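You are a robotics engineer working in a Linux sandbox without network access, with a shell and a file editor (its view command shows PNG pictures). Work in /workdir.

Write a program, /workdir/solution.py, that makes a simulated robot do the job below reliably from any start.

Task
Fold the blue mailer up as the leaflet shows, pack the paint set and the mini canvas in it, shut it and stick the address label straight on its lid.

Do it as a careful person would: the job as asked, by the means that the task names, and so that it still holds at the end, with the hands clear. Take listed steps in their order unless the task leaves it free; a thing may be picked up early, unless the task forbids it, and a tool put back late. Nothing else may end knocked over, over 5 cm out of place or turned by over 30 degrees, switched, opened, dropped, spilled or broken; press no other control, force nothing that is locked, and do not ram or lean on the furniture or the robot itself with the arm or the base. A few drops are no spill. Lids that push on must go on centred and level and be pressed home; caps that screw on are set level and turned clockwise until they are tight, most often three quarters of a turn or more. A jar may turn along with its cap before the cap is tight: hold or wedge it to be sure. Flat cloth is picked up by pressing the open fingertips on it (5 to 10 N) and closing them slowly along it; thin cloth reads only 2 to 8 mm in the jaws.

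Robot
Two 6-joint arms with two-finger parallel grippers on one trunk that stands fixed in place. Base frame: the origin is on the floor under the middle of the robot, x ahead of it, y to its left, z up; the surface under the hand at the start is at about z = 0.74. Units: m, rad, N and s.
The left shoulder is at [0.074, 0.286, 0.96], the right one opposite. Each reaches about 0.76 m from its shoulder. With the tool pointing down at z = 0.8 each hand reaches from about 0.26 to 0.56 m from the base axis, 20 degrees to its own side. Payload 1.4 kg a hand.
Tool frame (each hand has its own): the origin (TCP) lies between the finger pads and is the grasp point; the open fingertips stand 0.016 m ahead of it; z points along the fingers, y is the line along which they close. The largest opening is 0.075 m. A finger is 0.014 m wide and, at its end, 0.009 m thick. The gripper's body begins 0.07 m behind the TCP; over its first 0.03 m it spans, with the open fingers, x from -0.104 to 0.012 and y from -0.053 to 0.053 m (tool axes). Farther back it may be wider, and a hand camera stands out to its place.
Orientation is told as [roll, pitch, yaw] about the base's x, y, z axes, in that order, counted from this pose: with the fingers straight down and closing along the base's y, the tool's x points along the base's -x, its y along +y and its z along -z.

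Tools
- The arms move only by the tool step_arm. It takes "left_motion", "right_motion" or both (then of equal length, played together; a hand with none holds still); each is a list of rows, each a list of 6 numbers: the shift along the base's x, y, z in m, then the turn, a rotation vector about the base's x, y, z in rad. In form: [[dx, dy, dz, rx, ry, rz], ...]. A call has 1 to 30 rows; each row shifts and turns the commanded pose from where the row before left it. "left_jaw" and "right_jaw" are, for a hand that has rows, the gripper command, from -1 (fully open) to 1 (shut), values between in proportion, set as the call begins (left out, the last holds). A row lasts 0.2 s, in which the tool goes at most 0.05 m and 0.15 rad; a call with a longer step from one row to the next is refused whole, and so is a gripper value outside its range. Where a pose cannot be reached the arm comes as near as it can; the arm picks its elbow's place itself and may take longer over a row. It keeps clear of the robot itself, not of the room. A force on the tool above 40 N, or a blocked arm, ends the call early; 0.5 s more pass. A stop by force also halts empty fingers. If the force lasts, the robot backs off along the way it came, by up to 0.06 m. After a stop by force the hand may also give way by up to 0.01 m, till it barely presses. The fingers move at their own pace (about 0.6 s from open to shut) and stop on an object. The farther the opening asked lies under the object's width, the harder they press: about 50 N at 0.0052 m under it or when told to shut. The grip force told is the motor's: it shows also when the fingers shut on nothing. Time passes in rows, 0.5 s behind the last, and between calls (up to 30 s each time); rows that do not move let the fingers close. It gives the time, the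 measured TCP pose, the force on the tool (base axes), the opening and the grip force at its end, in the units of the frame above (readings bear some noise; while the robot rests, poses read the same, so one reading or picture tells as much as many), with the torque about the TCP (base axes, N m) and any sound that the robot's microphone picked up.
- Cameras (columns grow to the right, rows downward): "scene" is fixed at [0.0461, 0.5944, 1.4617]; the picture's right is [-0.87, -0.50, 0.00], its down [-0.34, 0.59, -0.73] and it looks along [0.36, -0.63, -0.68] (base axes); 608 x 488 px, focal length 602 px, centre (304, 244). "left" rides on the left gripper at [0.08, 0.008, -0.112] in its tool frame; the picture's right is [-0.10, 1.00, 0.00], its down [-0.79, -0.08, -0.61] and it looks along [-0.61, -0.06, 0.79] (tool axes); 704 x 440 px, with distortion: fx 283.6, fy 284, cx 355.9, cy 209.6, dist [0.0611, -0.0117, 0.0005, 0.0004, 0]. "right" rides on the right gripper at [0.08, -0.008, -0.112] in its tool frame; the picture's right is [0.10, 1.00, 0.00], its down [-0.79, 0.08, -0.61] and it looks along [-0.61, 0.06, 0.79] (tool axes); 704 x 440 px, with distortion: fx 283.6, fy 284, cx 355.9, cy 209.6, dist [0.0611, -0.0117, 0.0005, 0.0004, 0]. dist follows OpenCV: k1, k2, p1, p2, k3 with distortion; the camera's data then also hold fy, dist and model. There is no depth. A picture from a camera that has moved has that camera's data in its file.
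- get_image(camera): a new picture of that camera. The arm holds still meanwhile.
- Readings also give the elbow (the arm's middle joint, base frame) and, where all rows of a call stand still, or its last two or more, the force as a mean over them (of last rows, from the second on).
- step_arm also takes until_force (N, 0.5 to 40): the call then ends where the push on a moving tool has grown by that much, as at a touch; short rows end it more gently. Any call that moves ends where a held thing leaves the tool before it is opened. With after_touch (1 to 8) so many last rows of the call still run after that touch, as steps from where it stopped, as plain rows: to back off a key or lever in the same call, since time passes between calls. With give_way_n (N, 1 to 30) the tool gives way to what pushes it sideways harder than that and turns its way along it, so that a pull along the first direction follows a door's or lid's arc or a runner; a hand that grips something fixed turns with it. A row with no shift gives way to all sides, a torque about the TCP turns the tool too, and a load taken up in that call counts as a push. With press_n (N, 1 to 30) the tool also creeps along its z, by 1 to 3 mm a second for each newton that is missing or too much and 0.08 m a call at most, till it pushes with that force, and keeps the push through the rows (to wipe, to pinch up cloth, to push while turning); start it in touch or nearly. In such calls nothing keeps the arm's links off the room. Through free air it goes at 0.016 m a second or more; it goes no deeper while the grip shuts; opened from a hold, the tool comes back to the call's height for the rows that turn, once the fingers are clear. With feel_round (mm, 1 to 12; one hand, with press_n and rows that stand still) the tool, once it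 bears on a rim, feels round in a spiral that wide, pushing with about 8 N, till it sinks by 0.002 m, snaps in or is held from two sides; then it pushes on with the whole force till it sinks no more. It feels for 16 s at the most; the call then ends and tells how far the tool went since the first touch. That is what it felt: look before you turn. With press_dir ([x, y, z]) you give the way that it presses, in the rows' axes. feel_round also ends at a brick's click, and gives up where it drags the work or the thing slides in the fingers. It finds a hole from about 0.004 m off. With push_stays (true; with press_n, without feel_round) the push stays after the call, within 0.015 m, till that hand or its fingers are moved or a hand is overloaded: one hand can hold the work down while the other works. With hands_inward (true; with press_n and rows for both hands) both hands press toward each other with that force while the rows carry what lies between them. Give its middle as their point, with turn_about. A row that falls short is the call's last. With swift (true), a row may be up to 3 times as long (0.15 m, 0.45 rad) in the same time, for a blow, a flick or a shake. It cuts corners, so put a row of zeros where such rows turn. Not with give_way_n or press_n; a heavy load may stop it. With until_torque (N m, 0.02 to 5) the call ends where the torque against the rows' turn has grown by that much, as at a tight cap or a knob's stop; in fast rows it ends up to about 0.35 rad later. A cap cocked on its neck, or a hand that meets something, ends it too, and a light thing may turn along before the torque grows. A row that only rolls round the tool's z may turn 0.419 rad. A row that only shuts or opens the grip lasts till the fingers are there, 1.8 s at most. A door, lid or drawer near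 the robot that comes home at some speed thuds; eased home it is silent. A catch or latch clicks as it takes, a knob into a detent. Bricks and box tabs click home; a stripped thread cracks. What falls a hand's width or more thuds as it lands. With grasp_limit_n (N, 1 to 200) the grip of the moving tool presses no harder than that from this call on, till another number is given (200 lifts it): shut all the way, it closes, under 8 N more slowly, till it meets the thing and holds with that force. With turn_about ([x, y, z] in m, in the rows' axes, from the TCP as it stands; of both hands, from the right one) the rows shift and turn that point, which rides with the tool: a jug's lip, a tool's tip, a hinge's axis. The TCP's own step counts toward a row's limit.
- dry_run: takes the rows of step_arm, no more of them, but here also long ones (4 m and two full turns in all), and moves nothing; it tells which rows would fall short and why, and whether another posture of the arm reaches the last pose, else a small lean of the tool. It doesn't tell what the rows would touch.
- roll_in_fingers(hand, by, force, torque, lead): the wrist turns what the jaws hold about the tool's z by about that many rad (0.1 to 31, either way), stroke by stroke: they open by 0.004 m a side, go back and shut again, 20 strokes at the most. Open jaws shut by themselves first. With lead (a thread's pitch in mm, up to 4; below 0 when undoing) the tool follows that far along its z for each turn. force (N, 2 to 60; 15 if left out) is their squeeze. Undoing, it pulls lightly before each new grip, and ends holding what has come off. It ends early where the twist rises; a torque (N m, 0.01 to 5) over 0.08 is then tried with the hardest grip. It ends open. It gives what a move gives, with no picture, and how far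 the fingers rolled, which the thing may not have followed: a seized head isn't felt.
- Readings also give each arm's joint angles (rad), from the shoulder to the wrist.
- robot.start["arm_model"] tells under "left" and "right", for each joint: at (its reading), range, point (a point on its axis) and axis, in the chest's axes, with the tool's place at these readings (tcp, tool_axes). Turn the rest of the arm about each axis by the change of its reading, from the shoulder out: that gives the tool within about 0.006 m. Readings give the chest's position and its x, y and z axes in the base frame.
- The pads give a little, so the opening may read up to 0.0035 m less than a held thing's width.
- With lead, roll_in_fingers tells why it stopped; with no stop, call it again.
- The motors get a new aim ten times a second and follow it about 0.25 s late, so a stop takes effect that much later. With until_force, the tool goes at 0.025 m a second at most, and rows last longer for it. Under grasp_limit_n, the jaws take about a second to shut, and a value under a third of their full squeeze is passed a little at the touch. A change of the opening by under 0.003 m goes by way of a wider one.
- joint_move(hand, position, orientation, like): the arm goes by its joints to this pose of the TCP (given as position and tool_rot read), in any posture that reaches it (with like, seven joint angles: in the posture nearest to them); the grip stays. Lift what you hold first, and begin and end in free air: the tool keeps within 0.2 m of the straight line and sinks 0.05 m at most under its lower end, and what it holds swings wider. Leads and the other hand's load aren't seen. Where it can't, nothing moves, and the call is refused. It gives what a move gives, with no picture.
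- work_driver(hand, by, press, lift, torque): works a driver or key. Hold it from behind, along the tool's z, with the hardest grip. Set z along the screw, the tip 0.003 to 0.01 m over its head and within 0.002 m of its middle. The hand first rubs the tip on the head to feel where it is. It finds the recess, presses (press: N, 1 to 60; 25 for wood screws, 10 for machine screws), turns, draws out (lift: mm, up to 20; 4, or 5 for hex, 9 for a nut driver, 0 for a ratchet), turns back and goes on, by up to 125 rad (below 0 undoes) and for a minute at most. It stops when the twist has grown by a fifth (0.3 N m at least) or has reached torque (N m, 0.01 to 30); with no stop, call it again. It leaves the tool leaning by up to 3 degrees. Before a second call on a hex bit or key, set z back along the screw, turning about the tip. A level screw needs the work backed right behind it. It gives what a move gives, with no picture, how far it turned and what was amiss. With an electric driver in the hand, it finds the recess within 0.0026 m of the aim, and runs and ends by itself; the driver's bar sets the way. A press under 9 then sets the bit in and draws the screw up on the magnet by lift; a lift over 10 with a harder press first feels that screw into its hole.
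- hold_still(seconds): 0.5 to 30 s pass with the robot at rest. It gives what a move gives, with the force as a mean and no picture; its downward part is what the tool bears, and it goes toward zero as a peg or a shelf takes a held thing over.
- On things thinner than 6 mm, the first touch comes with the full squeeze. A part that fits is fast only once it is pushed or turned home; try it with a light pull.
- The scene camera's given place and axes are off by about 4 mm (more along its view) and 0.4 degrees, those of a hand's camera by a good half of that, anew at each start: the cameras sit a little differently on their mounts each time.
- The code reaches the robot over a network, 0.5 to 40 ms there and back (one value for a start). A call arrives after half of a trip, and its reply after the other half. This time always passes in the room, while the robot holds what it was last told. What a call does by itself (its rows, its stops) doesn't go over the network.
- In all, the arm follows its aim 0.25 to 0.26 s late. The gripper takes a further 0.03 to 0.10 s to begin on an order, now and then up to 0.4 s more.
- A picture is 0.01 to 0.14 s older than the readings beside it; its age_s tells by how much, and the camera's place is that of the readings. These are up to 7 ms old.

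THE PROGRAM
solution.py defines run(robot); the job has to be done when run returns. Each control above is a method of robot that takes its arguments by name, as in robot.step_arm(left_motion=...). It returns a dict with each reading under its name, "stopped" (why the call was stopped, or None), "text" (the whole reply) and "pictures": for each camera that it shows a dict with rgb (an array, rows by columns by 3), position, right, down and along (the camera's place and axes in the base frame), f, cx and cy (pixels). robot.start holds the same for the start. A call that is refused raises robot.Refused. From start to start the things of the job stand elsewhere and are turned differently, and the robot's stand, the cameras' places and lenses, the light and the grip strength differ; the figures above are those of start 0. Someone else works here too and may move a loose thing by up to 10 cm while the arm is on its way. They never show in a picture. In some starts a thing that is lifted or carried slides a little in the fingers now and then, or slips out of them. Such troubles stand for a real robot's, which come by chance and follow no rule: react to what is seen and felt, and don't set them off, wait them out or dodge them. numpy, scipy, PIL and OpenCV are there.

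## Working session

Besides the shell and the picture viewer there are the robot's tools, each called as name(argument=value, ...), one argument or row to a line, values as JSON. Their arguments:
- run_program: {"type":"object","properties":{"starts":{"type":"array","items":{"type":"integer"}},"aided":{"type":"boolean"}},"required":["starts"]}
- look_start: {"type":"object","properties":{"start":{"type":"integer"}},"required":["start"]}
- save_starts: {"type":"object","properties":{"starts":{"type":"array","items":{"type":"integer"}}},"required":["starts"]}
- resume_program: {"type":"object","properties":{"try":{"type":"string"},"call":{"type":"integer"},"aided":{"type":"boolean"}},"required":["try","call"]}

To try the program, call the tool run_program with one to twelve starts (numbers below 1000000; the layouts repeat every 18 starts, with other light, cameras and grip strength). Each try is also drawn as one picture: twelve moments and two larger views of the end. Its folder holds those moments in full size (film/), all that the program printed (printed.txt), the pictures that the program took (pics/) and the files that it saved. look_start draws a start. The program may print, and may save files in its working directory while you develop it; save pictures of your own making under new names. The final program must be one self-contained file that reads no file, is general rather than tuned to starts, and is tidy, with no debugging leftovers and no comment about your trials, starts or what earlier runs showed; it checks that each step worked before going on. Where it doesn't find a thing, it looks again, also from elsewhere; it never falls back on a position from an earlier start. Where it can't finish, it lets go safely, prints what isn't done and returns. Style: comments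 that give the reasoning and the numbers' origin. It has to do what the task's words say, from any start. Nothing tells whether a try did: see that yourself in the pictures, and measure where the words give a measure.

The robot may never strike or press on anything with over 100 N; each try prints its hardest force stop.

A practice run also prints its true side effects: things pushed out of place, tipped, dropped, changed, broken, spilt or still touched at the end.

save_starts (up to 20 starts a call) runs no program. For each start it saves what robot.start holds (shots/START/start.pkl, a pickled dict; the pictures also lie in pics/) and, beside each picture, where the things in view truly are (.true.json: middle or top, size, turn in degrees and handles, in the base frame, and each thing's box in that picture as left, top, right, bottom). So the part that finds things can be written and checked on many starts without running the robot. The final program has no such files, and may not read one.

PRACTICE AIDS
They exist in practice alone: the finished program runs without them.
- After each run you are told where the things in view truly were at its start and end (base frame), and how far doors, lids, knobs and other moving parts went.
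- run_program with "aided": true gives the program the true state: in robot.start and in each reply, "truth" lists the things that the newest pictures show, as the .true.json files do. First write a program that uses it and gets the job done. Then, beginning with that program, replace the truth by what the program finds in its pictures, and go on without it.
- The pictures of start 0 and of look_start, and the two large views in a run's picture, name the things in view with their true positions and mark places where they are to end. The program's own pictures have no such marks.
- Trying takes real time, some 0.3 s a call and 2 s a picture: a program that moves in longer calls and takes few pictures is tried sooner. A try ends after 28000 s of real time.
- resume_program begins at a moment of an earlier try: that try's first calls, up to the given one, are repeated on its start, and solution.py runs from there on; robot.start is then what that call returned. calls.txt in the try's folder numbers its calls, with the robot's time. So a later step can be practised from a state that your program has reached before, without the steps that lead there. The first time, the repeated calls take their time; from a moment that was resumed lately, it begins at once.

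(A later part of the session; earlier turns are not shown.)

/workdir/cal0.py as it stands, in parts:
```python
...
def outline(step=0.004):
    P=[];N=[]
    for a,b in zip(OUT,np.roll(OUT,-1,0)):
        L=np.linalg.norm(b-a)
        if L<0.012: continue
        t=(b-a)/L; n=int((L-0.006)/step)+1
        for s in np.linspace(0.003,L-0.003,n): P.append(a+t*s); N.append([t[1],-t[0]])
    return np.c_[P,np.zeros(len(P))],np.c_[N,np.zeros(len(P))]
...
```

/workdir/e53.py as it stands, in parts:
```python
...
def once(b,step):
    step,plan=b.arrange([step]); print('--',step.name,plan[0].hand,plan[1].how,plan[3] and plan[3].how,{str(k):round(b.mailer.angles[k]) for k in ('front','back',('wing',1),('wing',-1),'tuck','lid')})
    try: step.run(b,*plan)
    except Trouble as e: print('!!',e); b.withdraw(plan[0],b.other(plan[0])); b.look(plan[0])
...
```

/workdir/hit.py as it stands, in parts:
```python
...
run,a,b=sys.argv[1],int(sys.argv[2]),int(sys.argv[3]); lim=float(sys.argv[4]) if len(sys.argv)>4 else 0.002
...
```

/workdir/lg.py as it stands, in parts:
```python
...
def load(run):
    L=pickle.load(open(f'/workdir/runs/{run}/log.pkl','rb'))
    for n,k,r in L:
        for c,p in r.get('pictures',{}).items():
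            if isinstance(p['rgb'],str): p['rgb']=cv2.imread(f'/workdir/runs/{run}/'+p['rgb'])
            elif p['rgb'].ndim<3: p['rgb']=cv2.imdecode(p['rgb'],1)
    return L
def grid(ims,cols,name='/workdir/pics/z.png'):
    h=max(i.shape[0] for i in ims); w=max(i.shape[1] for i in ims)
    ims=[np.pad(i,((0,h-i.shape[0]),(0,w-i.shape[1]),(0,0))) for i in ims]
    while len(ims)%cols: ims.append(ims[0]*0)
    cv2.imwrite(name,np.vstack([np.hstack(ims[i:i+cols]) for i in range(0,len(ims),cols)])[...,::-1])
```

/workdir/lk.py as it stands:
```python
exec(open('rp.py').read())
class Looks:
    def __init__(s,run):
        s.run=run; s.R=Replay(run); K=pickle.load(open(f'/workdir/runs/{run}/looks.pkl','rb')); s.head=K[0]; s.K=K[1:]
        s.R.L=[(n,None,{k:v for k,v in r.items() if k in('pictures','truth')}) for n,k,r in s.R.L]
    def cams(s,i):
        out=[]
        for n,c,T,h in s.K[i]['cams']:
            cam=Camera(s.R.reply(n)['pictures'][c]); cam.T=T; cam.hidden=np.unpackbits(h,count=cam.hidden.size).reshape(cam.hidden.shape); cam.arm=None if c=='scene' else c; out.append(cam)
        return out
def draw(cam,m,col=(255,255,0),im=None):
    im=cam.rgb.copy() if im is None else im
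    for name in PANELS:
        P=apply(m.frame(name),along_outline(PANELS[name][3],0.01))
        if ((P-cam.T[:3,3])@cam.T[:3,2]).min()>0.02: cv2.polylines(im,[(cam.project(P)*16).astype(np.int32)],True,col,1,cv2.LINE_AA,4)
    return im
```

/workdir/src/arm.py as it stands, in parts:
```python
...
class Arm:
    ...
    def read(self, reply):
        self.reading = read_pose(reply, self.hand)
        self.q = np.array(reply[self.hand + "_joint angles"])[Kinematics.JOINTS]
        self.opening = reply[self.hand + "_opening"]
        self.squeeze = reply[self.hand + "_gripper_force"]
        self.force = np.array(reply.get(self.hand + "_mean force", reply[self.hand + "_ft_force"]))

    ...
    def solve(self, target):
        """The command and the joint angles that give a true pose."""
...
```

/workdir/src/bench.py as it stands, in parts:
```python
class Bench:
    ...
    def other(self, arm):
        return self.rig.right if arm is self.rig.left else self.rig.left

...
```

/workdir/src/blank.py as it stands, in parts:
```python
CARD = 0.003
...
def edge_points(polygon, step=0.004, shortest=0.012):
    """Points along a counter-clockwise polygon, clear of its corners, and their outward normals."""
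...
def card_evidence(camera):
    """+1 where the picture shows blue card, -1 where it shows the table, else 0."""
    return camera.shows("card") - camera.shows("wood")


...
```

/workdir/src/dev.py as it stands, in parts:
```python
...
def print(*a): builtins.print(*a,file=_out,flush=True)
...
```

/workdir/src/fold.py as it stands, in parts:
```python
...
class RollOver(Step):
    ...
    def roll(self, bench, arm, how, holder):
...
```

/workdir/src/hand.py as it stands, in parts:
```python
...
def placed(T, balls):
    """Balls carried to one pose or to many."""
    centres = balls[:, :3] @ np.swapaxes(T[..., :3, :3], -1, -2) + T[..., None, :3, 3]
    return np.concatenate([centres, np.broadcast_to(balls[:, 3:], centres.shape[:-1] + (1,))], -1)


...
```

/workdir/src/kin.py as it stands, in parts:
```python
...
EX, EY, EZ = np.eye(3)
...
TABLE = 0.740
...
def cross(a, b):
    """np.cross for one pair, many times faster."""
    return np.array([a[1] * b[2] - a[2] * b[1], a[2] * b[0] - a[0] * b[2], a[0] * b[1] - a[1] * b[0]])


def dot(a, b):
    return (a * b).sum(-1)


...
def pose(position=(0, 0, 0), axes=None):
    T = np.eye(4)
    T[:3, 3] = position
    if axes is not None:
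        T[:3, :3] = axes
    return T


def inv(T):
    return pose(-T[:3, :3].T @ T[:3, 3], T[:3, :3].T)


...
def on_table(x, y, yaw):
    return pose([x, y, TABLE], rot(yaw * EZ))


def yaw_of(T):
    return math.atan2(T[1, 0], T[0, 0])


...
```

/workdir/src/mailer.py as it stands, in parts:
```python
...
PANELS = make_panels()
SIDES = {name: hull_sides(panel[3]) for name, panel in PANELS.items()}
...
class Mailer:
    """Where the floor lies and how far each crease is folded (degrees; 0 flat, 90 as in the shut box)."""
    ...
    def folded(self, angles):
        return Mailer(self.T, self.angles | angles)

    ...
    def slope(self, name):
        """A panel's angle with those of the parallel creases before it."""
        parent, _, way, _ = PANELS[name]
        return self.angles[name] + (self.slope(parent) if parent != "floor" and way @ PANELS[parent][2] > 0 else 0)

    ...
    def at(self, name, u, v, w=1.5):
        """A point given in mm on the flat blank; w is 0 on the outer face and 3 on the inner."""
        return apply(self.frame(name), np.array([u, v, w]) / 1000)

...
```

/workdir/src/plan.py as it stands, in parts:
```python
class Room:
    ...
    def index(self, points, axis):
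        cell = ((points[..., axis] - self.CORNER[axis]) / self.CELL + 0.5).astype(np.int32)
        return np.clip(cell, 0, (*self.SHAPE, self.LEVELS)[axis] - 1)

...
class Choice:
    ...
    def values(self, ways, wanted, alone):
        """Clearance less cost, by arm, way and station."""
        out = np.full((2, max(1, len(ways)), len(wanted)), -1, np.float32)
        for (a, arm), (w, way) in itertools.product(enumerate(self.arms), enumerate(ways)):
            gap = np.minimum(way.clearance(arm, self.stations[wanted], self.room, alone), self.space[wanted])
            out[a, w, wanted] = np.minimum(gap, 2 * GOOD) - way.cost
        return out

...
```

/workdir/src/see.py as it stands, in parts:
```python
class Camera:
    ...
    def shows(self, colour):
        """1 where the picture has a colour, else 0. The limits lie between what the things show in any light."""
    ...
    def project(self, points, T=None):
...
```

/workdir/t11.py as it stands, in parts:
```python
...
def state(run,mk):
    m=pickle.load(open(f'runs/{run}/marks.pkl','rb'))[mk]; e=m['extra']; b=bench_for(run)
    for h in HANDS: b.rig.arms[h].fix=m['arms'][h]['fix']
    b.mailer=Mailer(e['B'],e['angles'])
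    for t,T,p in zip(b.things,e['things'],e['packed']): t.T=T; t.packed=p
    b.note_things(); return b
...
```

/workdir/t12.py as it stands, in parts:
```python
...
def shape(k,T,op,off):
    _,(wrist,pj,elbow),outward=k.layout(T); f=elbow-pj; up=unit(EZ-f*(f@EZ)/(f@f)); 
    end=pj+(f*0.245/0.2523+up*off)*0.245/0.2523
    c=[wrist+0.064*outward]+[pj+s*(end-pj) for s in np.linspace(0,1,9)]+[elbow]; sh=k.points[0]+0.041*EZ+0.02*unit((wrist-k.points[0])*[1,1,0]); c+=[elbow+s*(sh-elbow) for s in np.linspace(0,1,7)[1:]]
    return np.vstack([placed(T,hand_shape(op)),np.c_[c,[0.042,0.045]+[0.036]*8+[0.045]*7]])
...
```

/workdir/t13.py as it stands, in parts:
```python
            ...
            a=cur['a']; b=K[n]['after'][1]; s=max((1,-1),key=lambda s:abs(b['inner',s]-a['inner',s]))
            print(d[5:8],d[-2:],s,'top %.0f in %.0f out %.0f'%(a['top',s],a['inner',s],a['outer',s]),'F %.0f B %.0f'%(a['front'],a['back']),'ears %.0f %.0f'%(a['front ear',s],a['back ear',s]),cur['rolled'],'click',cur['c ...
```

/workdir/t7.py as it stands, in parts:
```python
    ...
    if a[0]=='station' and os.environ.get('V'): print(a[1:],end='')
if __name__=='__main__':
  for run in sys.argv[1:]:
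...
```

```bash
cd /workdir; cat rp.py; cat lg.py; cat > v0.py <<'E'
exec(open('lk.py').read())
import sys
from collections import Counter
L=Looks('085_start74'); print(len(L.K),Counter(k['by'] for k in L.K))
ims=[]
for i in [int(a) for a in sys.argv[1:]]:
    c=L.cams(i); m=Mailer(*L.K[i]['after'])
    row=[cv2.resize(draw(x,m),(int(x.rgb.shape[1]*400/x.rgb.shape[0]),400)) for x in c]
    ims.append(np.hstack(row)); print(i,L.K[i]['by'])
cv2.imwrite('pics/z.png',np.vstack(ims)[...,::-1])
E
python3 v0.py 3 20 34 38
```

```text
exec(open('lg.py').read())
import time,os
def debug(*a): pass
class Replay:
    class Refused(Exception): pass
    def __init__(s,run,lazy=True):
        s.run=run; s.L=pickle.load(open(f'/workdir/runs/{run}/log.pkl','rb')); s.start=s.L[0][2]; s.i=0
    def reply(s,i):
        r=dict(s.L[i][2])
        if 'pictures' in r: r['pictures']={c:dict(p,rgb=cv2.imread(f'/workdir/runs/{s.run}/'+p['rgb']) if isinstance(p['rgb'],str) else p['rgb']) for c,p in r['pictures'].items()}
        return r
    def __getattr__(s,name):
        def g(**k):
            s.i+=1; assert s.L[s.i][0]==name,(s.i,name,s.L[s.i][0]); return s.reply(s.i)
        return g
def surveyed(run):
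    f=f'/tmp/sv_{run}.pkl'
    b=Bench(Rig(Replay(run))); blank,views=calibrate(b); return b,blank,views
import pickle,sys,glob
exec(''.join(open(f'/workdir/src/{m.strip()}.py').read() for m in open('/workdir/src/ORDER')))
np.set_printoptions(precision=2,suppress=True,linewidth=200)
def load(run):
    L=pickle.load(open(f'/workdir/runs/{run}/log.pkl','rb'))
    for n,k,r in L:
        for c,p in r.get('pictures',{}).items():
            if isinstance(p['rgb'],str): p['rgb']=cv2.imread(f'/workdir/runs/{run}/'+p['rgb'])
            elif p['rgb'].ndim<3: p['rgb']=cv2.imdecode(p['rgb'],1)
    return L
def grid(ims,cols,name='/workdir/pics/z.png'):
    h=max(i.shape[0] for i in ims); w=max(i.shape[1] for i in ims)
    ims=[np.pad(i,((0,h-i.shape[0]),(0,w-i.shape[1]),(0,0))) for i in ims]
    while len(ims)%cols: ims.append(ims[0]*0)
    cv2.imwrite(name,np.vstack([np.hstack(ims[i:i+cols]) for i in range(0,len(ims),cols)])[...,::-1])
54 Counter({'Crease.run': 27, 'Bench.arrange': 10, 'Ear.run': 4, 'RollOver.release': 2, 'Bench.do': 2, 'Pack.run': 2, 'BackWall.run': 1, 'RollOver.lift': 1, 'BendTuck.run': 1, 'Shut.run': 1, 'StickLabel.run': 1, 'SmoothLabel.run': 1, 'finish': 1})
3 Crease.run
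20 Crease.run
34 Bench.arrange
38 RollOver.lift
```

View /workdir/pics/z.png

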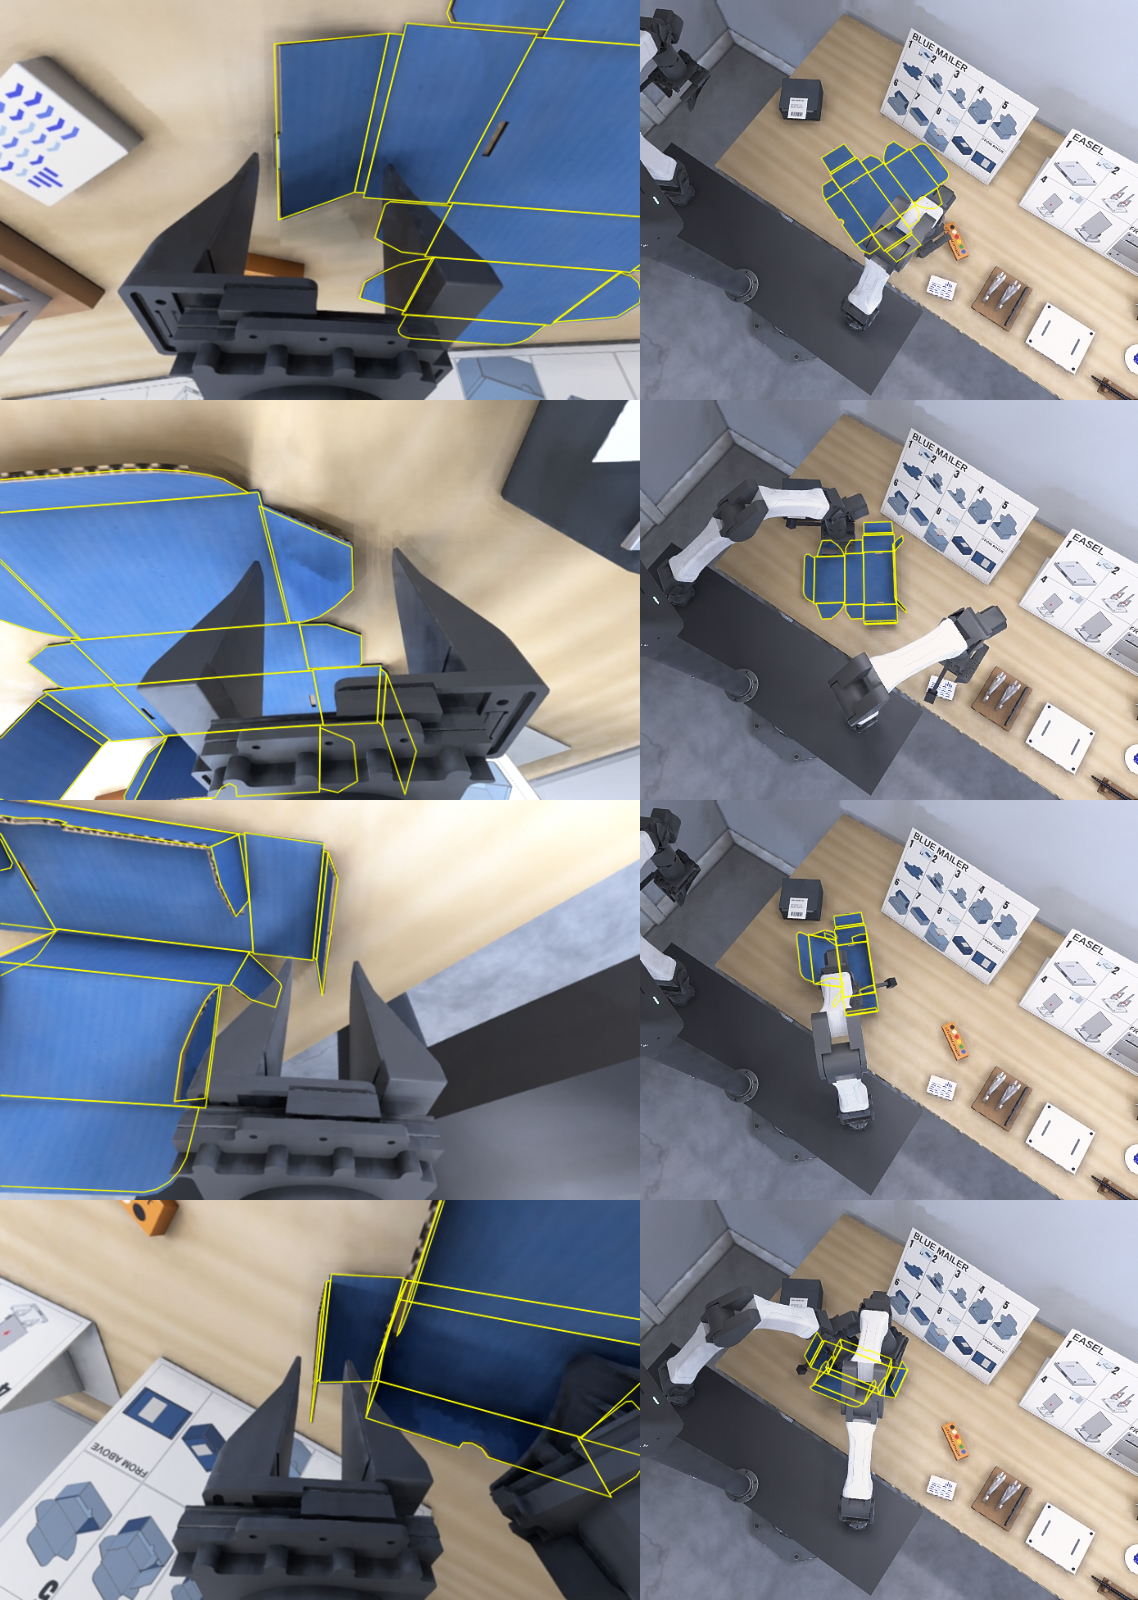

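```bash
cd /workdir; cat > v1.py <<'E'
exec(open('lg.py').read())
from collections import defaultdict
D=defaultdict(list)
for f in sorted(glob.glob('runs/08[345]*/looks.pkl')):
    K=pickle.load(open(f,'rb'))[1:]
    for k in K:
        d=inv(k['before'][0])@k['after'][0]
        ch={n:k['after'][1][n]-k['before'][1][n] for n in PANELS}
        D[k['by']].append((np.linalg.norm(d[:2,3])*1000,abs(np.degrees(yaw_of(d))),k['tilt'] or 0,sum(abs(v)>6 for v in ch.values())))
for by,v in D.items():
    v=np.array(v); print(by,len(v),'shift',np.percentile(v[:,0],[50,90,98,100]).round(),'yaw',np.percentile(v[:,1],[50,90,98,100]).round(),'tilt',np.percentile(v[:,2],[50,90,98,100]).round(),'n',np.percentile(v[:,3],[50,90,100]))
K=pickle.load(open('runs/085_start74/looks.pkl','rb'))[1:]
for i,k in enumerate(K):
    if i>26 or i<7: print(i,k['by'],' '.join(f"{(n if isinstance(n,str) else n[0]+'-+'[n[1]>0]).replace(' ear','E')}={k['after'][1][n]:.0f}" for n in PANELS if abs(k['after'][1][n]-k['before'][1][n])>2))
E
python3 v1.py
```

```text
Bench.do 58 shift [  4.  95. 157. 404.] yaw [ 1. 11. 66. 84.] tilt [ 0. 24. 35. 89.] n [1. 3. 5.]
Crease.run 725 shift [ 3.  7. 14. 34.] yaw [0. 1. 2. 3.] tilt [0. 0. 0. 0.] n [1. 2. 3.]
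Bench.arrange 268 shift [  3.   7. 124. 479.] yaw [ 1.  1. 23. 89.] tilt [ 0.  0. 27. 89.] n [0. 1. 4.]
Ear.run 99 shift [ 1.  3.  6. 26.] yaw [ 0.  1.  4. 12.] tilt [0. 0. 0. 1.] n [1.  1.2 5. ]
BackWall.run 24 shift [ 3.  7. 65. 72.] yaw [0. 1. 3. 4.] tilt [ 0.  0. 20. 26.] n [3. 3. 3.]
RollOver.run 14 shift [0. 1. 2. 2.] yaw [0. 1. 1. 1.] tilt [0. 0. 0. 0.] n [0. 0. 0.]
RollOver.lock 60 shift [  5.  21.  83. 103.] yaw [0. 1. 5. 6.] tilt [ 0.  7. 17. 53.] n [2. 3. 4.]
BendTuck.run 9 shift [2. 2. 2. 2.] yaw [0. 0. 1. 1.] tilt [0. 0. 0. 0.] n [1.  1.4 3. ]
Pack.run 17 shift [1. 1. 2. 2.] yaw [0. 1. 1. 1.] tilt [0. 0. 0. 0.] n [0. 0. 0.]
Shut.run 17 shift [ 2. 43. 56. 60.] yaw [ 0.  4. 17. 23.] tilt [ 0.  0.  9. 13.] n [2.  2.4 3. ]
once 2 shift [24. 42. 46. 47.] yaw [0. 0. 0. 0.] tilt [0. 0. 0. 0.] n [1.5 1.9 2. ]
RollOver.lift 21 shift [0. 1. 1. 1.] yaw [0. 1. 1. 1.] tilt [0. 0. 0. 0.] n [0. 0. 2.]
StickLabel.run 2 shift [4. 5. 6. 6.] yaw [0. 0. 0. 0.] tilt [0. 0. 0. 0.] n [1.5 2.7 3. ]
SmoothLabel.run 2 shift [0. 1. 1. 1.] yaw [0. 0. 0. 0.] tilt [0. 0. 0. 0.] n [0. 0. 0.]
finish 2 shift [0. 0. 0. 0.] yaw [0. 0. 0. 0.] tilt [0. 0. 0. 0.] n [0. 0. 0.]
RollOver.release 15 shift [  8.  50.  93. 101.] yaw [ 0.  8. 27. 33.] tilt [ 0.  0. 38. 53.] n [2. 4. 6.]
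0 Crease.run inner+=17
1 Crease.run inner+=28
2 Crease.run inner+=32
3 Crease.run inner+=35
4 Crease.run top+=32 inner+=39
5 Crease.run top+=53 inner+=30
6 Crease.run inner-=19
27 Crease.run wing-=97
28 Bench.arrange wing-=88
29 Ear.run front=87 frontE+=86 top+=45 inner+=39
30 Bench.arrange 
31 Ear.run front=90 frontE-=85
32 Bench.arrange 
33 BackWall.run back=93 tuck=19 backE+=-45 backE-=-45
34 Bench.arrange 
35 Ear.run back=87 backE+=86
36 Bench.arrange 
37 Ear.run backE-=86
38 RollOver.lift outer-=30 top-=53
39 RollOver.release wing+=93 frontE-=89 backE-=89 top-=92 inner-=87
40 Bench.arrange backE+=78 top+=47
41 Bench.do backE+=85 outer+=29 top+=50 inner+=35
42 RollOver.release frontE+=89 backE+=89 top+=81 inner+=98
43 Bench.do top-=78 inner-=101
44 Bench.arrange 
45 Bench.arrange 
46 BendTuck.run lid=-60 tuck=77
47 Pack.run 
48 Pack.run 
49 Bench.arrange 
50 Shut.run wing+=93 top-=84 inner-=95
51 StickLabel.run 
52 SmoothLabel.run 
53 finish 
```

```bash
cd /workdir; cat > src/sight.py <<'E'


NAMES = list(PANELS)
PARENTS = [NAMES.index(parent or "floor") for parent, *_ in PANELS.values()]
HINGES = np.array([np.pad(np.c_[K, -K @ at], ((0, 1), (0, 0))) for _, at, way, _ in PANELS.values()
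                   for K in [np.cross(np.eye(3), cross(way, EZ))]])
HULLS = [np.c_[outline[ConvexHull(outline).vertices], [(CARD / 2, 0)] * len(SIDES[name][0])]
         for name, (*_, outline) in PANELS.items()]
# How far each kind of crease may be folded when no hand touches it (degrees).
RANGES = {"front": (0, 130), "back": (0, 130), "lid": (-100, 105), "tuck": (-10, 130), "wing": (0, 130),
          "front ear": (-60, 125), "back ear": (-60, 125), "outer": (0, 96), "top": (0, 105), "inner": (0, 105),
          "floor": (0, 0)}
LIMITS = np.array([RANGES[name if isinstance(name, str) else name[0]] for name in NAMES], float).T


def edge_marks():
    """Points 6 mm apart round the panels, with the way along the edge, their panel and their crease (0 if cut)."""
    marks = []
    for k, (name, (*_, outline)) in enumerate(PANELS.items()):
        for point, normal in zip(*edge_points(outline, 0.006, 0.007)) if name[0] != "top" else ():
            on = [j for j, (other, (parent, at, way, _)) in enumerate(PANELS.items())
                  if j and name in (other, parent) and abs((point - at) @ way) < 0.002]
            marks.append((np.r_[point[:2], CARD / 2, 1], np.r_[cross(EZ, normal), 0], k, max(on, default=0)))
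    return map(np.array, zip(*marks))


MARKS, MARK_WAYS, MARK_PANEL, MARK_CREASE = edge_marks()


def state_of(m):
    """The mailer as numbers: x and y (mm), its turn and the angle of each crease (degrees)."""
    return np.r_[1000 * m.T[:2, 3], math.degrees(yaw_of(m.T)), [m.angles[name] for name in NAMES]]


def mailer_of(state):
    return Mailer(on_table(*state[:2] / 1000, math.radians(state[2])), dict(zip(NAMES, state[3:].tolist())))


def floors_of(states):
    floors = np.tile(pose(TABLE * EZ), (len(states), 1, 1))
    floors[:, :3, :3] = Rotation.from_rotvec(states[:, 2:3] * EZ, degrees=True).as_matrix()
    floors[:, :2, 3] = states[:, :2] / 1000
    return floors


def frames_of(states):
    """Mailer.frame for all panels of many states at once."""
    turn = np.radians(states[:, 3:, None, None])
    frames = np.eye(4) + np.sin(turn) * HINGES + (1 - np.cos(turn)) * (HINGES @ HINGES)
    for k, parent in enumerate(PARENTS):
        frames[:, k] = frames[:, parent] @ frames[:, k] if k else floors_of(states)
    return frames


def image_edges(image, low, high):
    """The edges' pixels, and for each the direction in which the image falls."""
    gx, gy = (cv2.Sobel(image, cv2.CV_32F, dx, 1 - dx) / 8 for dx in (1, 0))
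    on = cv2.Canny(np.int16(1000 * gx), np.int16(1000 * gy), 1000 * low, 1000 * high, L2gradient=True) > 0
    return on, np.arctan2(-gy, -gx)


class Sight:
    """What one picture says about the mailer: where edges run that face each way, and where card or table shows."""
    WAYS = 16

    def __init__(self, camera, near):
        self.camera, self.eye = camera, camera.T[:3, 3]
        card = cv2.GaussianBlur(np.clip((camera.blue - 0.14) / 0.16, 0, 1), (0, 0), 1.0)
        free = cv2.dilate(camera.hidden, np.ones((5, 5))) == 0
        rim, outward = image_edges(card, 0.06, 0.12)
        # Where card lies before card, only its shade changes, and it may do so either way.
        fold, darker = image_edges(cv2.GaussianBlur(np.log(camera.rgb[..., 2] + np.float32(12)), (0, 0), 1.2), 0.012, 0.022)
        fold &= cv2.erode(card, np.ones((3, 3))) > 0.9
        self.distance = np.array([cv2.distanceTransform(np.uint8(~(free & (
            rim & (np.cos(outward - way) > 0.92) | fold & (np.abs(np.cos(darker - way)) > 0.92)))), cv2.DIST_L2, 3)
            for way in np.float32(np.arange(self.WAYS) * 2 * np.pi / self.WAYS)])
        evidence = card_evidence(camera)
        # Grey may be a part of the robot that hides the card, so nothing is expected there.
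        self.known = np.pad((cv2.blur(np.abs(evidence), (7, 7)) > 0.3)[2:-2, 2:-2], 2) & free
        depth = np.linalg.norm(near - self.eye)
        pixels = np.moveaxis(np.indices(card.shape)[::-1], 0, -1)
        step = max(2, round(0.009 * camera.f[0] / depth))
        pixels = pixels[::step, ::step][evidence[::step, ::step] != 0]
        rays = camera.rays(pixels) if len(pixels) else np.zeros((0, 3))
        wanted = np.linalg.norm(np.cross(rays, near - self.eye), axis=1) < 0.27 * np.linalg.norm(rays, axis=1)
        self.rays, self.votes = 5 * rays[wanted], evidence[pixels[wanted, 1], pixels[wanted, 0]]

    def expects(self, states, frames):
        """The marks as seen from the camera: their places, their ways, their weights, and what the panels cover."""
        own = frames[:, MARK_PANEL, :3]
        points, normals = np.einsum("hnij,nj->hni", own, MARKS) - self.eye, own[..., 2]
        # The blue ends at the edge of the nearer face; the cut is brown.
        face = -np.sign(dot(points, normals))[..., None]
        points, ways = points + face * CARD / 2 * normals, face * np.einsum("hnij,nj->hni", own, MARK_WAYS)
        tested = np.float32(np.concatenate([points, np.broadcast_to(self.rays, (len(points), *self.rays.shape))], 1).swapaxes(1, 2))
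        behind = np.zeros(tested.shape[::2], bool)
        for F, hull in zip(frames.swapaxes(0, 1), HULLS):
            corners = placed(F, hull)[..., :3] - self.eye
            depth = dot(corners[:, :1], F[:, None, :3, 2])
            planes = np.concatenate([F[:, None, :3, 2], np.cross(corners, np.roll(corners, -1, 1))], 1)
            sides = np.float32(np.sign(depth)[..., None] * planes) @ tested
            behind |= (sides[:, 0] > np.abs(depth) + 0.001) & (sides[:, 1:].min(1) > 0)
        # Both panels have marks on a crease, which shows only when it is folded.
        weights = np.where(MARK_CREASE > 0, np.clip((np.abs(states[:, 3 + MARK_CREASE]) - 15) / 40, 0, 0.5), 1)
        weights *= ~behind[:, :len(MARKS)] * np.sqrt(1 - dot(points, ways) ** 2 / dot(points, points))
        return points + self.eye, ways, weights, behind[:, len(MARKS):] @ self.votes

    def projected(self, points, ways):
        """The marks' pixels, the directions out of their panels there, and the pixels to a millimetre."""
        pixels = self.camera.project(points)
        along = self.camera.project(points + 0.001 * ways) - pixels
        depth = (points - self.eye) @ self.camera.T[:3, 2]
        return pixels, np.arctan2(along[..., 0], -along[..., 1]), 0.001 * self.camera.f[0] / np.maximum(depth, 0.03)

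    def looked_up(self, pixels, outward):
        """For each pixel the distance to an edge that faces its way, and whether the picture tells anything there."""
        column, row = (np.clip(pixels[..., k] + 0.5, 0, self.known.shape[1 - k] - 1).astype(int) for k in (0, 1))
        way = np.round(outward * self.WAYS / (2 * np.pi)).astype(int) % self.WAYS
        return self.distance[way, row, column], self.known[row, column]

    def matches(self, points, ways, slack):
        """How well each mark lies on an edge, give or take slack (mm), from 0 to 1, and whether it could be seen."""
        pixels, outward, scale = self.projected(points, ways)
        distance, known = self.looked_up(pixels, outward)
        return known * np.exp(-0.5 * distance ** 2 / (1 + (slack * scale) ** 2)), known

    def partners(self, state, reach):
        """The marks that have an edge within reach (mm): which they are, their faces, its pixel, the way to it."""
        frames = frames_of(state[None])
        points, ways, weights, _ = (a[0] for a in self.expects(state[None], frames))
        pixels, outward, scale = self.projected(points, ways)
        normals = np.c_[np.cos(outward), np.sin(outward)]
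        steps = np.linspace(-1, 1, 25) * (1.5 + reach * scale[:, None])
        distance, known = self.looked_up(pixels[:, None] + steps[..., None] * normals[:, None], outward[:, None])
        best = np.arange(len(steps)), (distance + 0.15 * np.abs(steps)).argmin(1)
        ok = (weights > 0.2) & known[best] & (distance[best] < 1.5)
        local = np.einsum("nij,nj->ni", np.linalg.inv(frames[0])[MARK_PANEL], np.c_[points, np.ones(len(points))])
        # The errors go together along an edge, so each mark counts little: as if it were 2 mm or 1.5 pixels off.
        normals *= (weights / np.hypot(1.5, 2 * scale))[:, None] / np.linalg.norm(normals, axis=1)[:, None]
        return MARK_PANEL[ok], local[ok], (pixels + steps[best][:, None] * np.c_[np.cos(outward), np.sin(outward)])[ok], normals[ok]


class Fit:
    """The mailer's state that best explains some pictures, from what was expected and which creases were worked on."""
    MISS = 0.35   # what a mark without an edge costs, against 1 for one that has it

    def __init__(self, sights, expected, loose, wide=False):
        self.sights, self.expected = sights, state_of(expected)
        self.loose = np.array([name in loose for name in NAMES])
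        self.state, self.doubt = self.expected.copy(), {}
        self.place([(12, 3, 3, 1)] if not wide else [(14, 11, 7.5, 8), (5, 2, 2.5, 2)])
        for _ in range(2):
            groups = [group for group in GROUPS if self.loose[group].any() or self.amiss()[group].any()]
            for group in groups:
                self.scan(group)
            self.refine()
            if not self.amiss().any():
                break
        self.mailer = mailer_of(self.state)

    def scores(self, states, slack):
        out = []
        for part in np.array_split(states, len(states) // 40 + 1):
            frames, score = frames_of(part), 0
            for sight in self.sights:
                points, ways, weights, covered = sight.expects(part, frames)
                match, known = sight.matches(points, ways, slack)
                score = score + dot(weights, match - self.MISS * known) + 0.5 * covered
            out.append(np.where(points[..., 2].min(1) > TABLE - 0.008, score, -np.inf))
        return np.concatenate(out)

    def place(self, grids):
        """Tries the mailer as it is folded at the places of some grids: each a step (mm), a count, a turn, a count."""
        for shift, shifts, turn, turns in grids:
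            moves = np.array(list(itertools.product(*[shift * np.arange(-shifts, shifts + 1)] * 2, turn * np.arange(-turns, turns + 1))))
            floors = floors_of(self.state[:3] + moves) @ inv(floors_of(self.state[None])[0])
            score = -2 * np.log1p(dot(moves, moves) / 100)
            for sight in self.sights:
                points, ways, weights, _ = (a[0] for a in sight.expects(self.state[None], frames_of(self.state[None])))
                some = np.flatnonzero(weights > 0.4)[::3]
                for part in np.array_split(np.arange(len(moves)), len(moves) // 500 + 1):
                    turned = floors[part, :3, :3].swapaxes(1, 2)
                    match, known = sight.matches(points[some] @ turned + floors[part, None, :3, 3], ways[some] @ turned, shift / 2)
                    score[part] += 3 * (match - self.MISS * known) @ weights[some]
            self.state[:3] += moves[score.argmax()]
        self.refine()

    def scan(self, group):
        """Tries all angles of a crease, or of two that move each other."""
        axes = [np.r_[self.state[3 + k], np.arange(LIMITS[0, k], LIMITS[1, k], 5 if len(group) == 1 else 9)] for k in group[:2]]
        if len(group) == 3:
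            axes[1] = np.r_[self.state[3 + np.array(group[1:])].sum(), np.arange(0, 200, 9)]
        angles = np.array(list(itertools.product(*axes)))
        if len(group) == 3:
            # The strip on top of a side wall is too narrow to tell its two creases apart; they about share the bend.
            angles = np.c_[angles[:, 0], angles[:, 1:] * [0.52, 0.48]]
            angles[0] = self.state[3 + np.array(group)]
        states = np.tile(self.state, (len(angles), 1))
        states[:, 3 + np.array(group)] = angles
        change = np.where(self.loose[group], 0.2, 1) * (angles - self.expected[3 + np.array(group)])
        score = self.scores(states, 2.5 if len(group) == 1 else 4) - 2 * np.log1p(dot(change, change) / 50)
        self.state = states[score.argmax()]
        others = np.abs(np.cumsum(angles - angles[score.argmax()], 1)).max(1) > 20
        self.doubt[group[0]] = score.max() - score[others].max()

    def refine(self):
        """Fits all numbers at once, and lets each camera move by what its calibration leaves open."""
        start, size = self.state.copy(), len(self.state)
        spread = np.r_[10, 10, 3, np.where(self.loose, 12, np.where(start[3:] == 0, 1, 4))]
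        spread = np.concatenate([spread] + [[0.0015] * 3 + [0.005] * 3 if sight.camera.arm else [0.0005] * 3 + [0.0007] * 3
                                            for sight in self.sights])
        z = np.zeros(len(spread))
        for reach in (7, 4, 2.5):
            tried = (z + np.r_[np.zeros((1, len(z))), 0.01 * np.eye(len(z))]) * spread
            frames, errors = frames_of(start + tried[:, :size]), []
            for k, sight in enumerate(self.sights):
                panel, local, pixels, normals = sight.partners(start + tried[0, :size], reach)
                points = np.einsum("hnij,nj->hni", frames[:, panel, :3], local) - sight.eye
                shift, turn = np.split(tried[:, None, size + 6 * k:size + 6 * k + 6], 2, -1)
                errors.append(dot(sight.camera.project(sight.eye + points + shift + np.cross(turn, points)) - pixels, normals))
            errors = np.concatenate(errors, 1)
            e, J, change = errors[0], (errors[1:] - errors[0]).T / 0.01, 0 * z
            for scale in np.array([0.3, 0.2, 0.15, 0.15]) * reach:
                weighted = J.T / (1 + ((e + J @ change) / scale) ** 2)
                information = weighted @ J + np.eye(len(z))
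                change = -np.linalg.solve(information, weighted @ e + z)
            z += change
        self.state = start + (z * spread)[:size]
        self.state[3:] = np.clip(self.state[3:], *LIMITS)
        self.error = (np.sqrt(np.diag(np.linalg.inv(information))) * spread)[:size]
        self.found, self.missed = np.zeros((2, len(NAMES)))
        for sight in self.sights:
            points, ways, weights, _ = sight.expects(self.state[None], frames_of(self.state[None]))
            match, known = sight.matches(points, ways, 2.5)
            self.found += np.bincount(MARK_PANEL, (weights * match)[0], len(NAMES))
            self.missed += np.bincount(MARK_PANEL, (weights * (known - match))[0], len(NAMES))

    def amiss(self):
        """The panels whose edges are mostly not where they should be."""
        return self.missed > 3 + 0.7 * self.found


# The creases in the order in which they move each other.
GROUPS = [[NAMES.index(name) for name in group] for group in [["back", "lid"], ["front"], ["tuck"]] + [
    [(part, side) for part in parts] for parts in (("outer", "top", "inner"), ["wing"], ["front ear"], ["back ear"]) for side in (1, -1)]]
E
sed -i 's/^mailer$/mailer\nsight/' src/ORDER
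cat > v2.py <<'E'
exec(open('lk.py').read())
def nm(n): return (n if isinstance(n,str) else n[0]+'-+'[n[1]>0]).replace(' ear','E')
def loose_of(k):
    ch={n:abs(k['after'][1][n]-k['before'][1][n]) for n in PANELS}; by=k['by']; top=max(ch,key=ch.get)
    if by=='Crease.run': return [('top',top[1]),('inner',top[1])] if top[0] in('top','inner') else [top]
    if by=='Ear.run': return [max((n for n in PANELS if 'ear' in n[0]),key=ch.get)]
    if by=='BackWall.run': return ['back','lid','tuck',('back ear',1),('back ear',-1)]
    if by.startswith('RollOver'):
        s=max((1,-1),key=lambda s:sum(ch[p,s] for p in('outer','top','inner'))); return [(p,s) for p in('outer','top','inner')]
    if by in('BendTuck.run','Shut.run'): return ['lid','tuck']
    return []
def errors(k,m):
    t=Mailer(*k['after']); d=inv(t.T)@m.T
    e={n:(m.slope(n)-t.slope(n) if n[0]=='inner' else m.angles[n]-t.angles[n]) for n in k['seen'] if n[0]!='top'}
    return d[:2,3]*1000,np.degrees(yaw_of(d)),e
def one(L,i,wide=False):
    k=L.K[i]; m=Mailer(*k['before']); c=L.cams(i); S=[Sight(x,m.at('floor',0,40)) for x in c]
    return Fit(S,m,loose_of(k),wide),c
def line(i,k,f):
    p,y,e=errors(k,f.mailer)
    return f"{i} {k['by'][:9]} d={p.round(1)} y={y:.1f} fit={f.found.sum():.0f}/{f.missed.sum():.0f} s={f.error[:3].round(1)} "+' '.join(f'{nm(n)}:{v:.0f}' for n,v in e.items() if abs(v)>4)+' | '+' '.join(f"{nm(NAMES[g])}?{v:.0f}" for g,v in f.doubt.items())+(' tilt%d'%k['tilt'] if k['tilt'] else '')
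if __name__=='__main__':
    L=Looks(sys.argv[1]); t=time.time()
    for i in ([int(a) for a in sys.argv[2:]] or range(len(L.K))):
        f,c=one(L,i); print(line(i,L.K[i],f))
    print(time.time()-t)
E
python3 v2.py 085_start74
```

```text
0 Crease.ru d=[-0.2  0.2] y=0.8 fit=189/41 s=[1.  1.2 0.2]  | outer+?50
1 Crease.ru d=[-0.1  0.3] y=0.6 fit=199/36 s=[1.  1.2 0.2]  | outer+?23
2 Crease.ru d=[-0.4  0.6] y=0.4 fit=197/39 s=[1.1 1.2 0.2] inner+:4 | outer+?28
3 Crease.ru d=[0.1 0.2] y=0.1 fit=197/40 s=[1.1 1.2 0.2] inner+:4 | outer+?24
4 Crease.ru d=[1.3 0.5] y=0.2 fit=209/38 s=[1.  1.2 0.2]  | outer+?45
5 Crease.ru d=[0.6 0.8] y=0.1 fit=213/37 s=[1.1 1.2 0.2]  | outer+?16
6 Crease.ru d=[-1.3 -0.5] y=0.2 fit=221/42 s=[1.  1.1 0.2]  | outer+?2 outer-?38
7 Crease.ru d=[-0.8  0.3] y=0.2 fit=219/44 s=[1.  1.1 0.2]  | outer+?3 outer-?25
8 Crease.ru d=[-1.2  0.3] y=0.3 fit=221/44 s=[1.  1.1 0.2]  | outer+?6 outer-?28
9 Crease.ru d=[-1. -0.] y=0.2 fit=220/41 s=[1.  1.1 0.2]  | outer+?2 outer-?17
10 Bench.arr d=[1.8 0.6] y=0.5 fit=247/60 s=[1.2 1.1 0.2]  | 
11 Crease.ru d=[ 0.3 -0.1] y=0.4 fit=179/32 s=[1.3 1.3 0.3]  | front?43
12 Crease.ru d=[-0.2 -0. ] y=0.3 fit=185/35 s=[1.3 1.3 0.3]  | front?43
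13 Crease.ru d=[ 0.6 -0. ] y=0.8 fit=186/29 s=[1.4 1.3 0.3]  | front?59 frontE-?27
14 Crease.ru d=[1.3 0.7] y=0.6 fit=211/46 s=[1.3 1.2 0.2]  | front?21 frontE+?4 frontE-?4
15 Crease.ru d=[1.3 0.8] y=0.6 fit=193/44 s=[1.2 1.2 0.3] frontE-:4 | frontE+?6
16 Crease.ru d=[0.6 1.6] y=0.4 fit=208/90 s=[1.3 1.2 0.2]  | front?18 tuck?15
17 Crease.ru d=[-0.1  0.8] y=-0.2 fit=215/90 s=[1.4 1.1 0.2]  | front?16 tuck?37
18 Crease.ru d=[-0.2  1.3] y=-0.0 fit=209/95 s=[1.4 1.1 0.2]  | front?18 tuck?44
19 Crease.ru d=[0.  2.8] y=0.2 fit=199/90 s=[1.3 1.2 0.2]  | front?25 tuck?29
20 Crease.ru d=[1.7 0.8] y=0.0 fit=277/98 s=[1.2 1.1 0.2]  | front?15 wing+?22
21 Crease.ru d=[0.8 1.5] y=1.0 fit=277/103 s=[1.2 1.1 0.2]  | front?13 wing+?28
22 Crease.ru d=[3.5 1.8] y=0.6 fit=292/94 s=[1.1 1.1 0.2] inner+:9 outer+:10 | front?21 outer+?5 wing+?20
23 Crease.ru d=[1.8 1.6] y=0.6 fit=306/97 s=[1.2 1.1 0.2]  | front?22 wing+?4
24 Crease.ru d=[1.2 0.7] y=0.5 fit=203/96 s=[1.2 1.2 0.2]  | front?15 wing-?20
25 Crease.ru d=[0.5 1.3] y=0.6 fit=213/93 s=[1.2 1.2 0.2]  | front?23 wing-?26
26 Crease.ru d=[0.7 1. ] y=0.2 fit=240/95 s=[1.2 1.1 0.2]  | front?23 wing-?21
27 Crease.ru d=[1.3 1.5] y=-0.0 fit=262/102 s=[1.2 1.2 0.2] backE+:-5 | front?16 wing-?9
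28 Bench.arr d=[0.3 1.6] y=0.0 fit=251/80 s=[1.2 1.1 0.2] wing-:10 | outer-?1
29 Ear.run d=[-1.  -0.5] y=0.8 fit=246/44 s=[1.4 1.2 0.3]  | back?26 frontE+?1
30 Bench.arr d=[2.4 0.6] y=0.7 fit=315/74 s=[1.1 1.2 0.2] inner-:110 | outer-?4
31 Ear.run d=[0.7 0.5] y=0.5 fit=244/77 s=[1.1 1.3 0.3]  | frontE-?7 outer-?25
32 Bench.arr d=[1.  0.9] y=0.6 fit=282/70 s=[1.2 1.2 0.2]  | 
33 BackWall. d=[1.  1.4] y=0.4 fit=290/110 s=[1.3 1.3 0.3] tuck:5 | back?105 tuck?59 outer+?18 backE+?7 backE-?4 frontE+?10
34 Bench.arr d=[-0.3  1.7] y=1.0 fit=295/79 s=[1.2 1.2 0.3] tuck:5 | 
35 Ear.run d=[1.3 1.5] y=0.9 fit=247/52 s=[1.4 1.2 0.3]  | backE+?4
36 Bench.arr d=[-0.4  0.8] y=0.6 fit=302/76 s=[1.2 1.2 0.3]  | 
37 Ear.run d=[-1.1 -0.6] y=0.2 fit=278/91 s=[1.2 1.1 0.3]  | outer-?22 backE-?1
38 RollOver. d=[-1.4  0.2] y=0.9 fit=152/47 s=[1.7 1.5 0.5] outer-:-4 inner-:94 backE-:-5 | outer-?2
39 RollOver. d=[-0.2  0.8] y=0.9 fit=254/82 s=[1.4 1.2 0.4] frontE-:-8 backE-:-4 | outer-?10
40 Bench.arr d=[0.9 0.4] y=0.3 fit=319/145 s=[1.2 1.2 0.3] inner+:104 backE+:4 | outer+?1 wing-?7 backE-?6Traceback (most recent call last):
  File "/workdir/v2.py", line 25, in <module>
    f,c=one(L,i); print(line(i,L.K[i],f))
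        ~~~^^^^^
  File "/workdir/v2.py", line 17, in one
    k=L.K[i]; m=Mailer(*k['before']); c=L.cams(i); S=[Sight(x,m.at('floor',0,40)) for x in c]
                                        ~~~~~~^^^
  File "<string>", line 9, in cams
KeyError: 'left'
```

```bash
cd /workdir; cat > v3.py <<'E'
exec(open('v2.py').read().split("if __name__")[0])
def show(f,k=None):
    row=[]
    for s in f.sights:
        im=s.camera.rgb.copy(); im[s.camera.hidden>0]//=2; im[s.distance.min(0)==0]=(255,255,255)
        z=1 if s.camera.arm else 2; im=cv2.resize(im,None,fx=z,fy=z)
        P,W,w,_=s.expects(f.state[None],frames_of(f.state[None])); m,kn=s.matches(P,W,2.5); px=(s.camera.project(P[0])+0.5)*z-0.5
        for p,a,b,c in zip(px,w[0],m[0],kn[0]):
            if a>0.1 and abs(p).max()<3000: cv2.circle(im,tuple(int(v+.5) for v in p),2,(0,255,0) if b>0.4 else (255,0,0) if c else (255,255,0),-1)
        if z>1:
            c=np.clip(px.mean(0).astype(int),[220,220],[im.shape[1]-220,im.shape[0]-220]); im=im[c[1]-220:c[1]+220,c[0]-220:c[0]+220]
        row.append(im)
    return np.hstack(row)
if __name__=='__main__':
    ims=[]; LL={}
    for a in sys.argv[1:]:
        if 'start' in a: L=Looks(a); continue
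        i=int(a); f,c=one(L,i); print(line(i,L.K[i],f)); ims.append(show(f))
    grid(ims,1)
E
python3 - <<'E'
import pickle
L=pickle.load(open('/workdir/runs/085_start74/log.pkl','rb')); K=pickle.load(open('/workdir/runs/085_start74/looks.pkl','rb'))[1:]
print([(n,c) for n,c,_,_ in K[41]['cams']]); n=K[41]['cams'][0][0]
print([(r['n'],x) for x,_,r in L[n-4:n+3]])
E
sed -i "s/s.R.L=\[(n,None,{k:v for k,v in r.items() if k in('pictures','truth')}) for n,k,r in s.R.L\]/s.R.L={r.get('n',0):(n,None,{k:v for k,v in r.items() if k in('pictures','truth')}) for n,k,r in s.R.L}/" lk.py
python3 v3.py 085_start74 16 30 38 40
```

```text
[(596, 'left'), (597, 'scene')]
[(593, 'step_arm'), (594, 'step_arm'), (595, 'step_arm'), (596, 'get_image'), (597, 'get_image'), (598, 'step_arm'), (599, 'step_arm')]
16 Crease.ru d=[0.6 1.6] y=0.4 fit=208/90 s=[1.3 1.2 0.2]  | front?18 tuck?15
30 Bench.arr d=[2.4 0.6] y=0.7 fit=315/74 s=[1.1 1.2 0.2] inner-:110 | outer-?4
38 RollOver. d=[-1.4  0.2] y=0.9 fit=152/47 s=[1.7 1.5 0.5] outer-:-4 inner-:94 backE-:-5 | outer-?2
40 Bench.arr d=[0.9 0.4] y=0.3 fit=319/145 s=[1.2 1.2 0.3] inner+:104 backE+:4 | outer+?1 wing-?7 backE-?6
```

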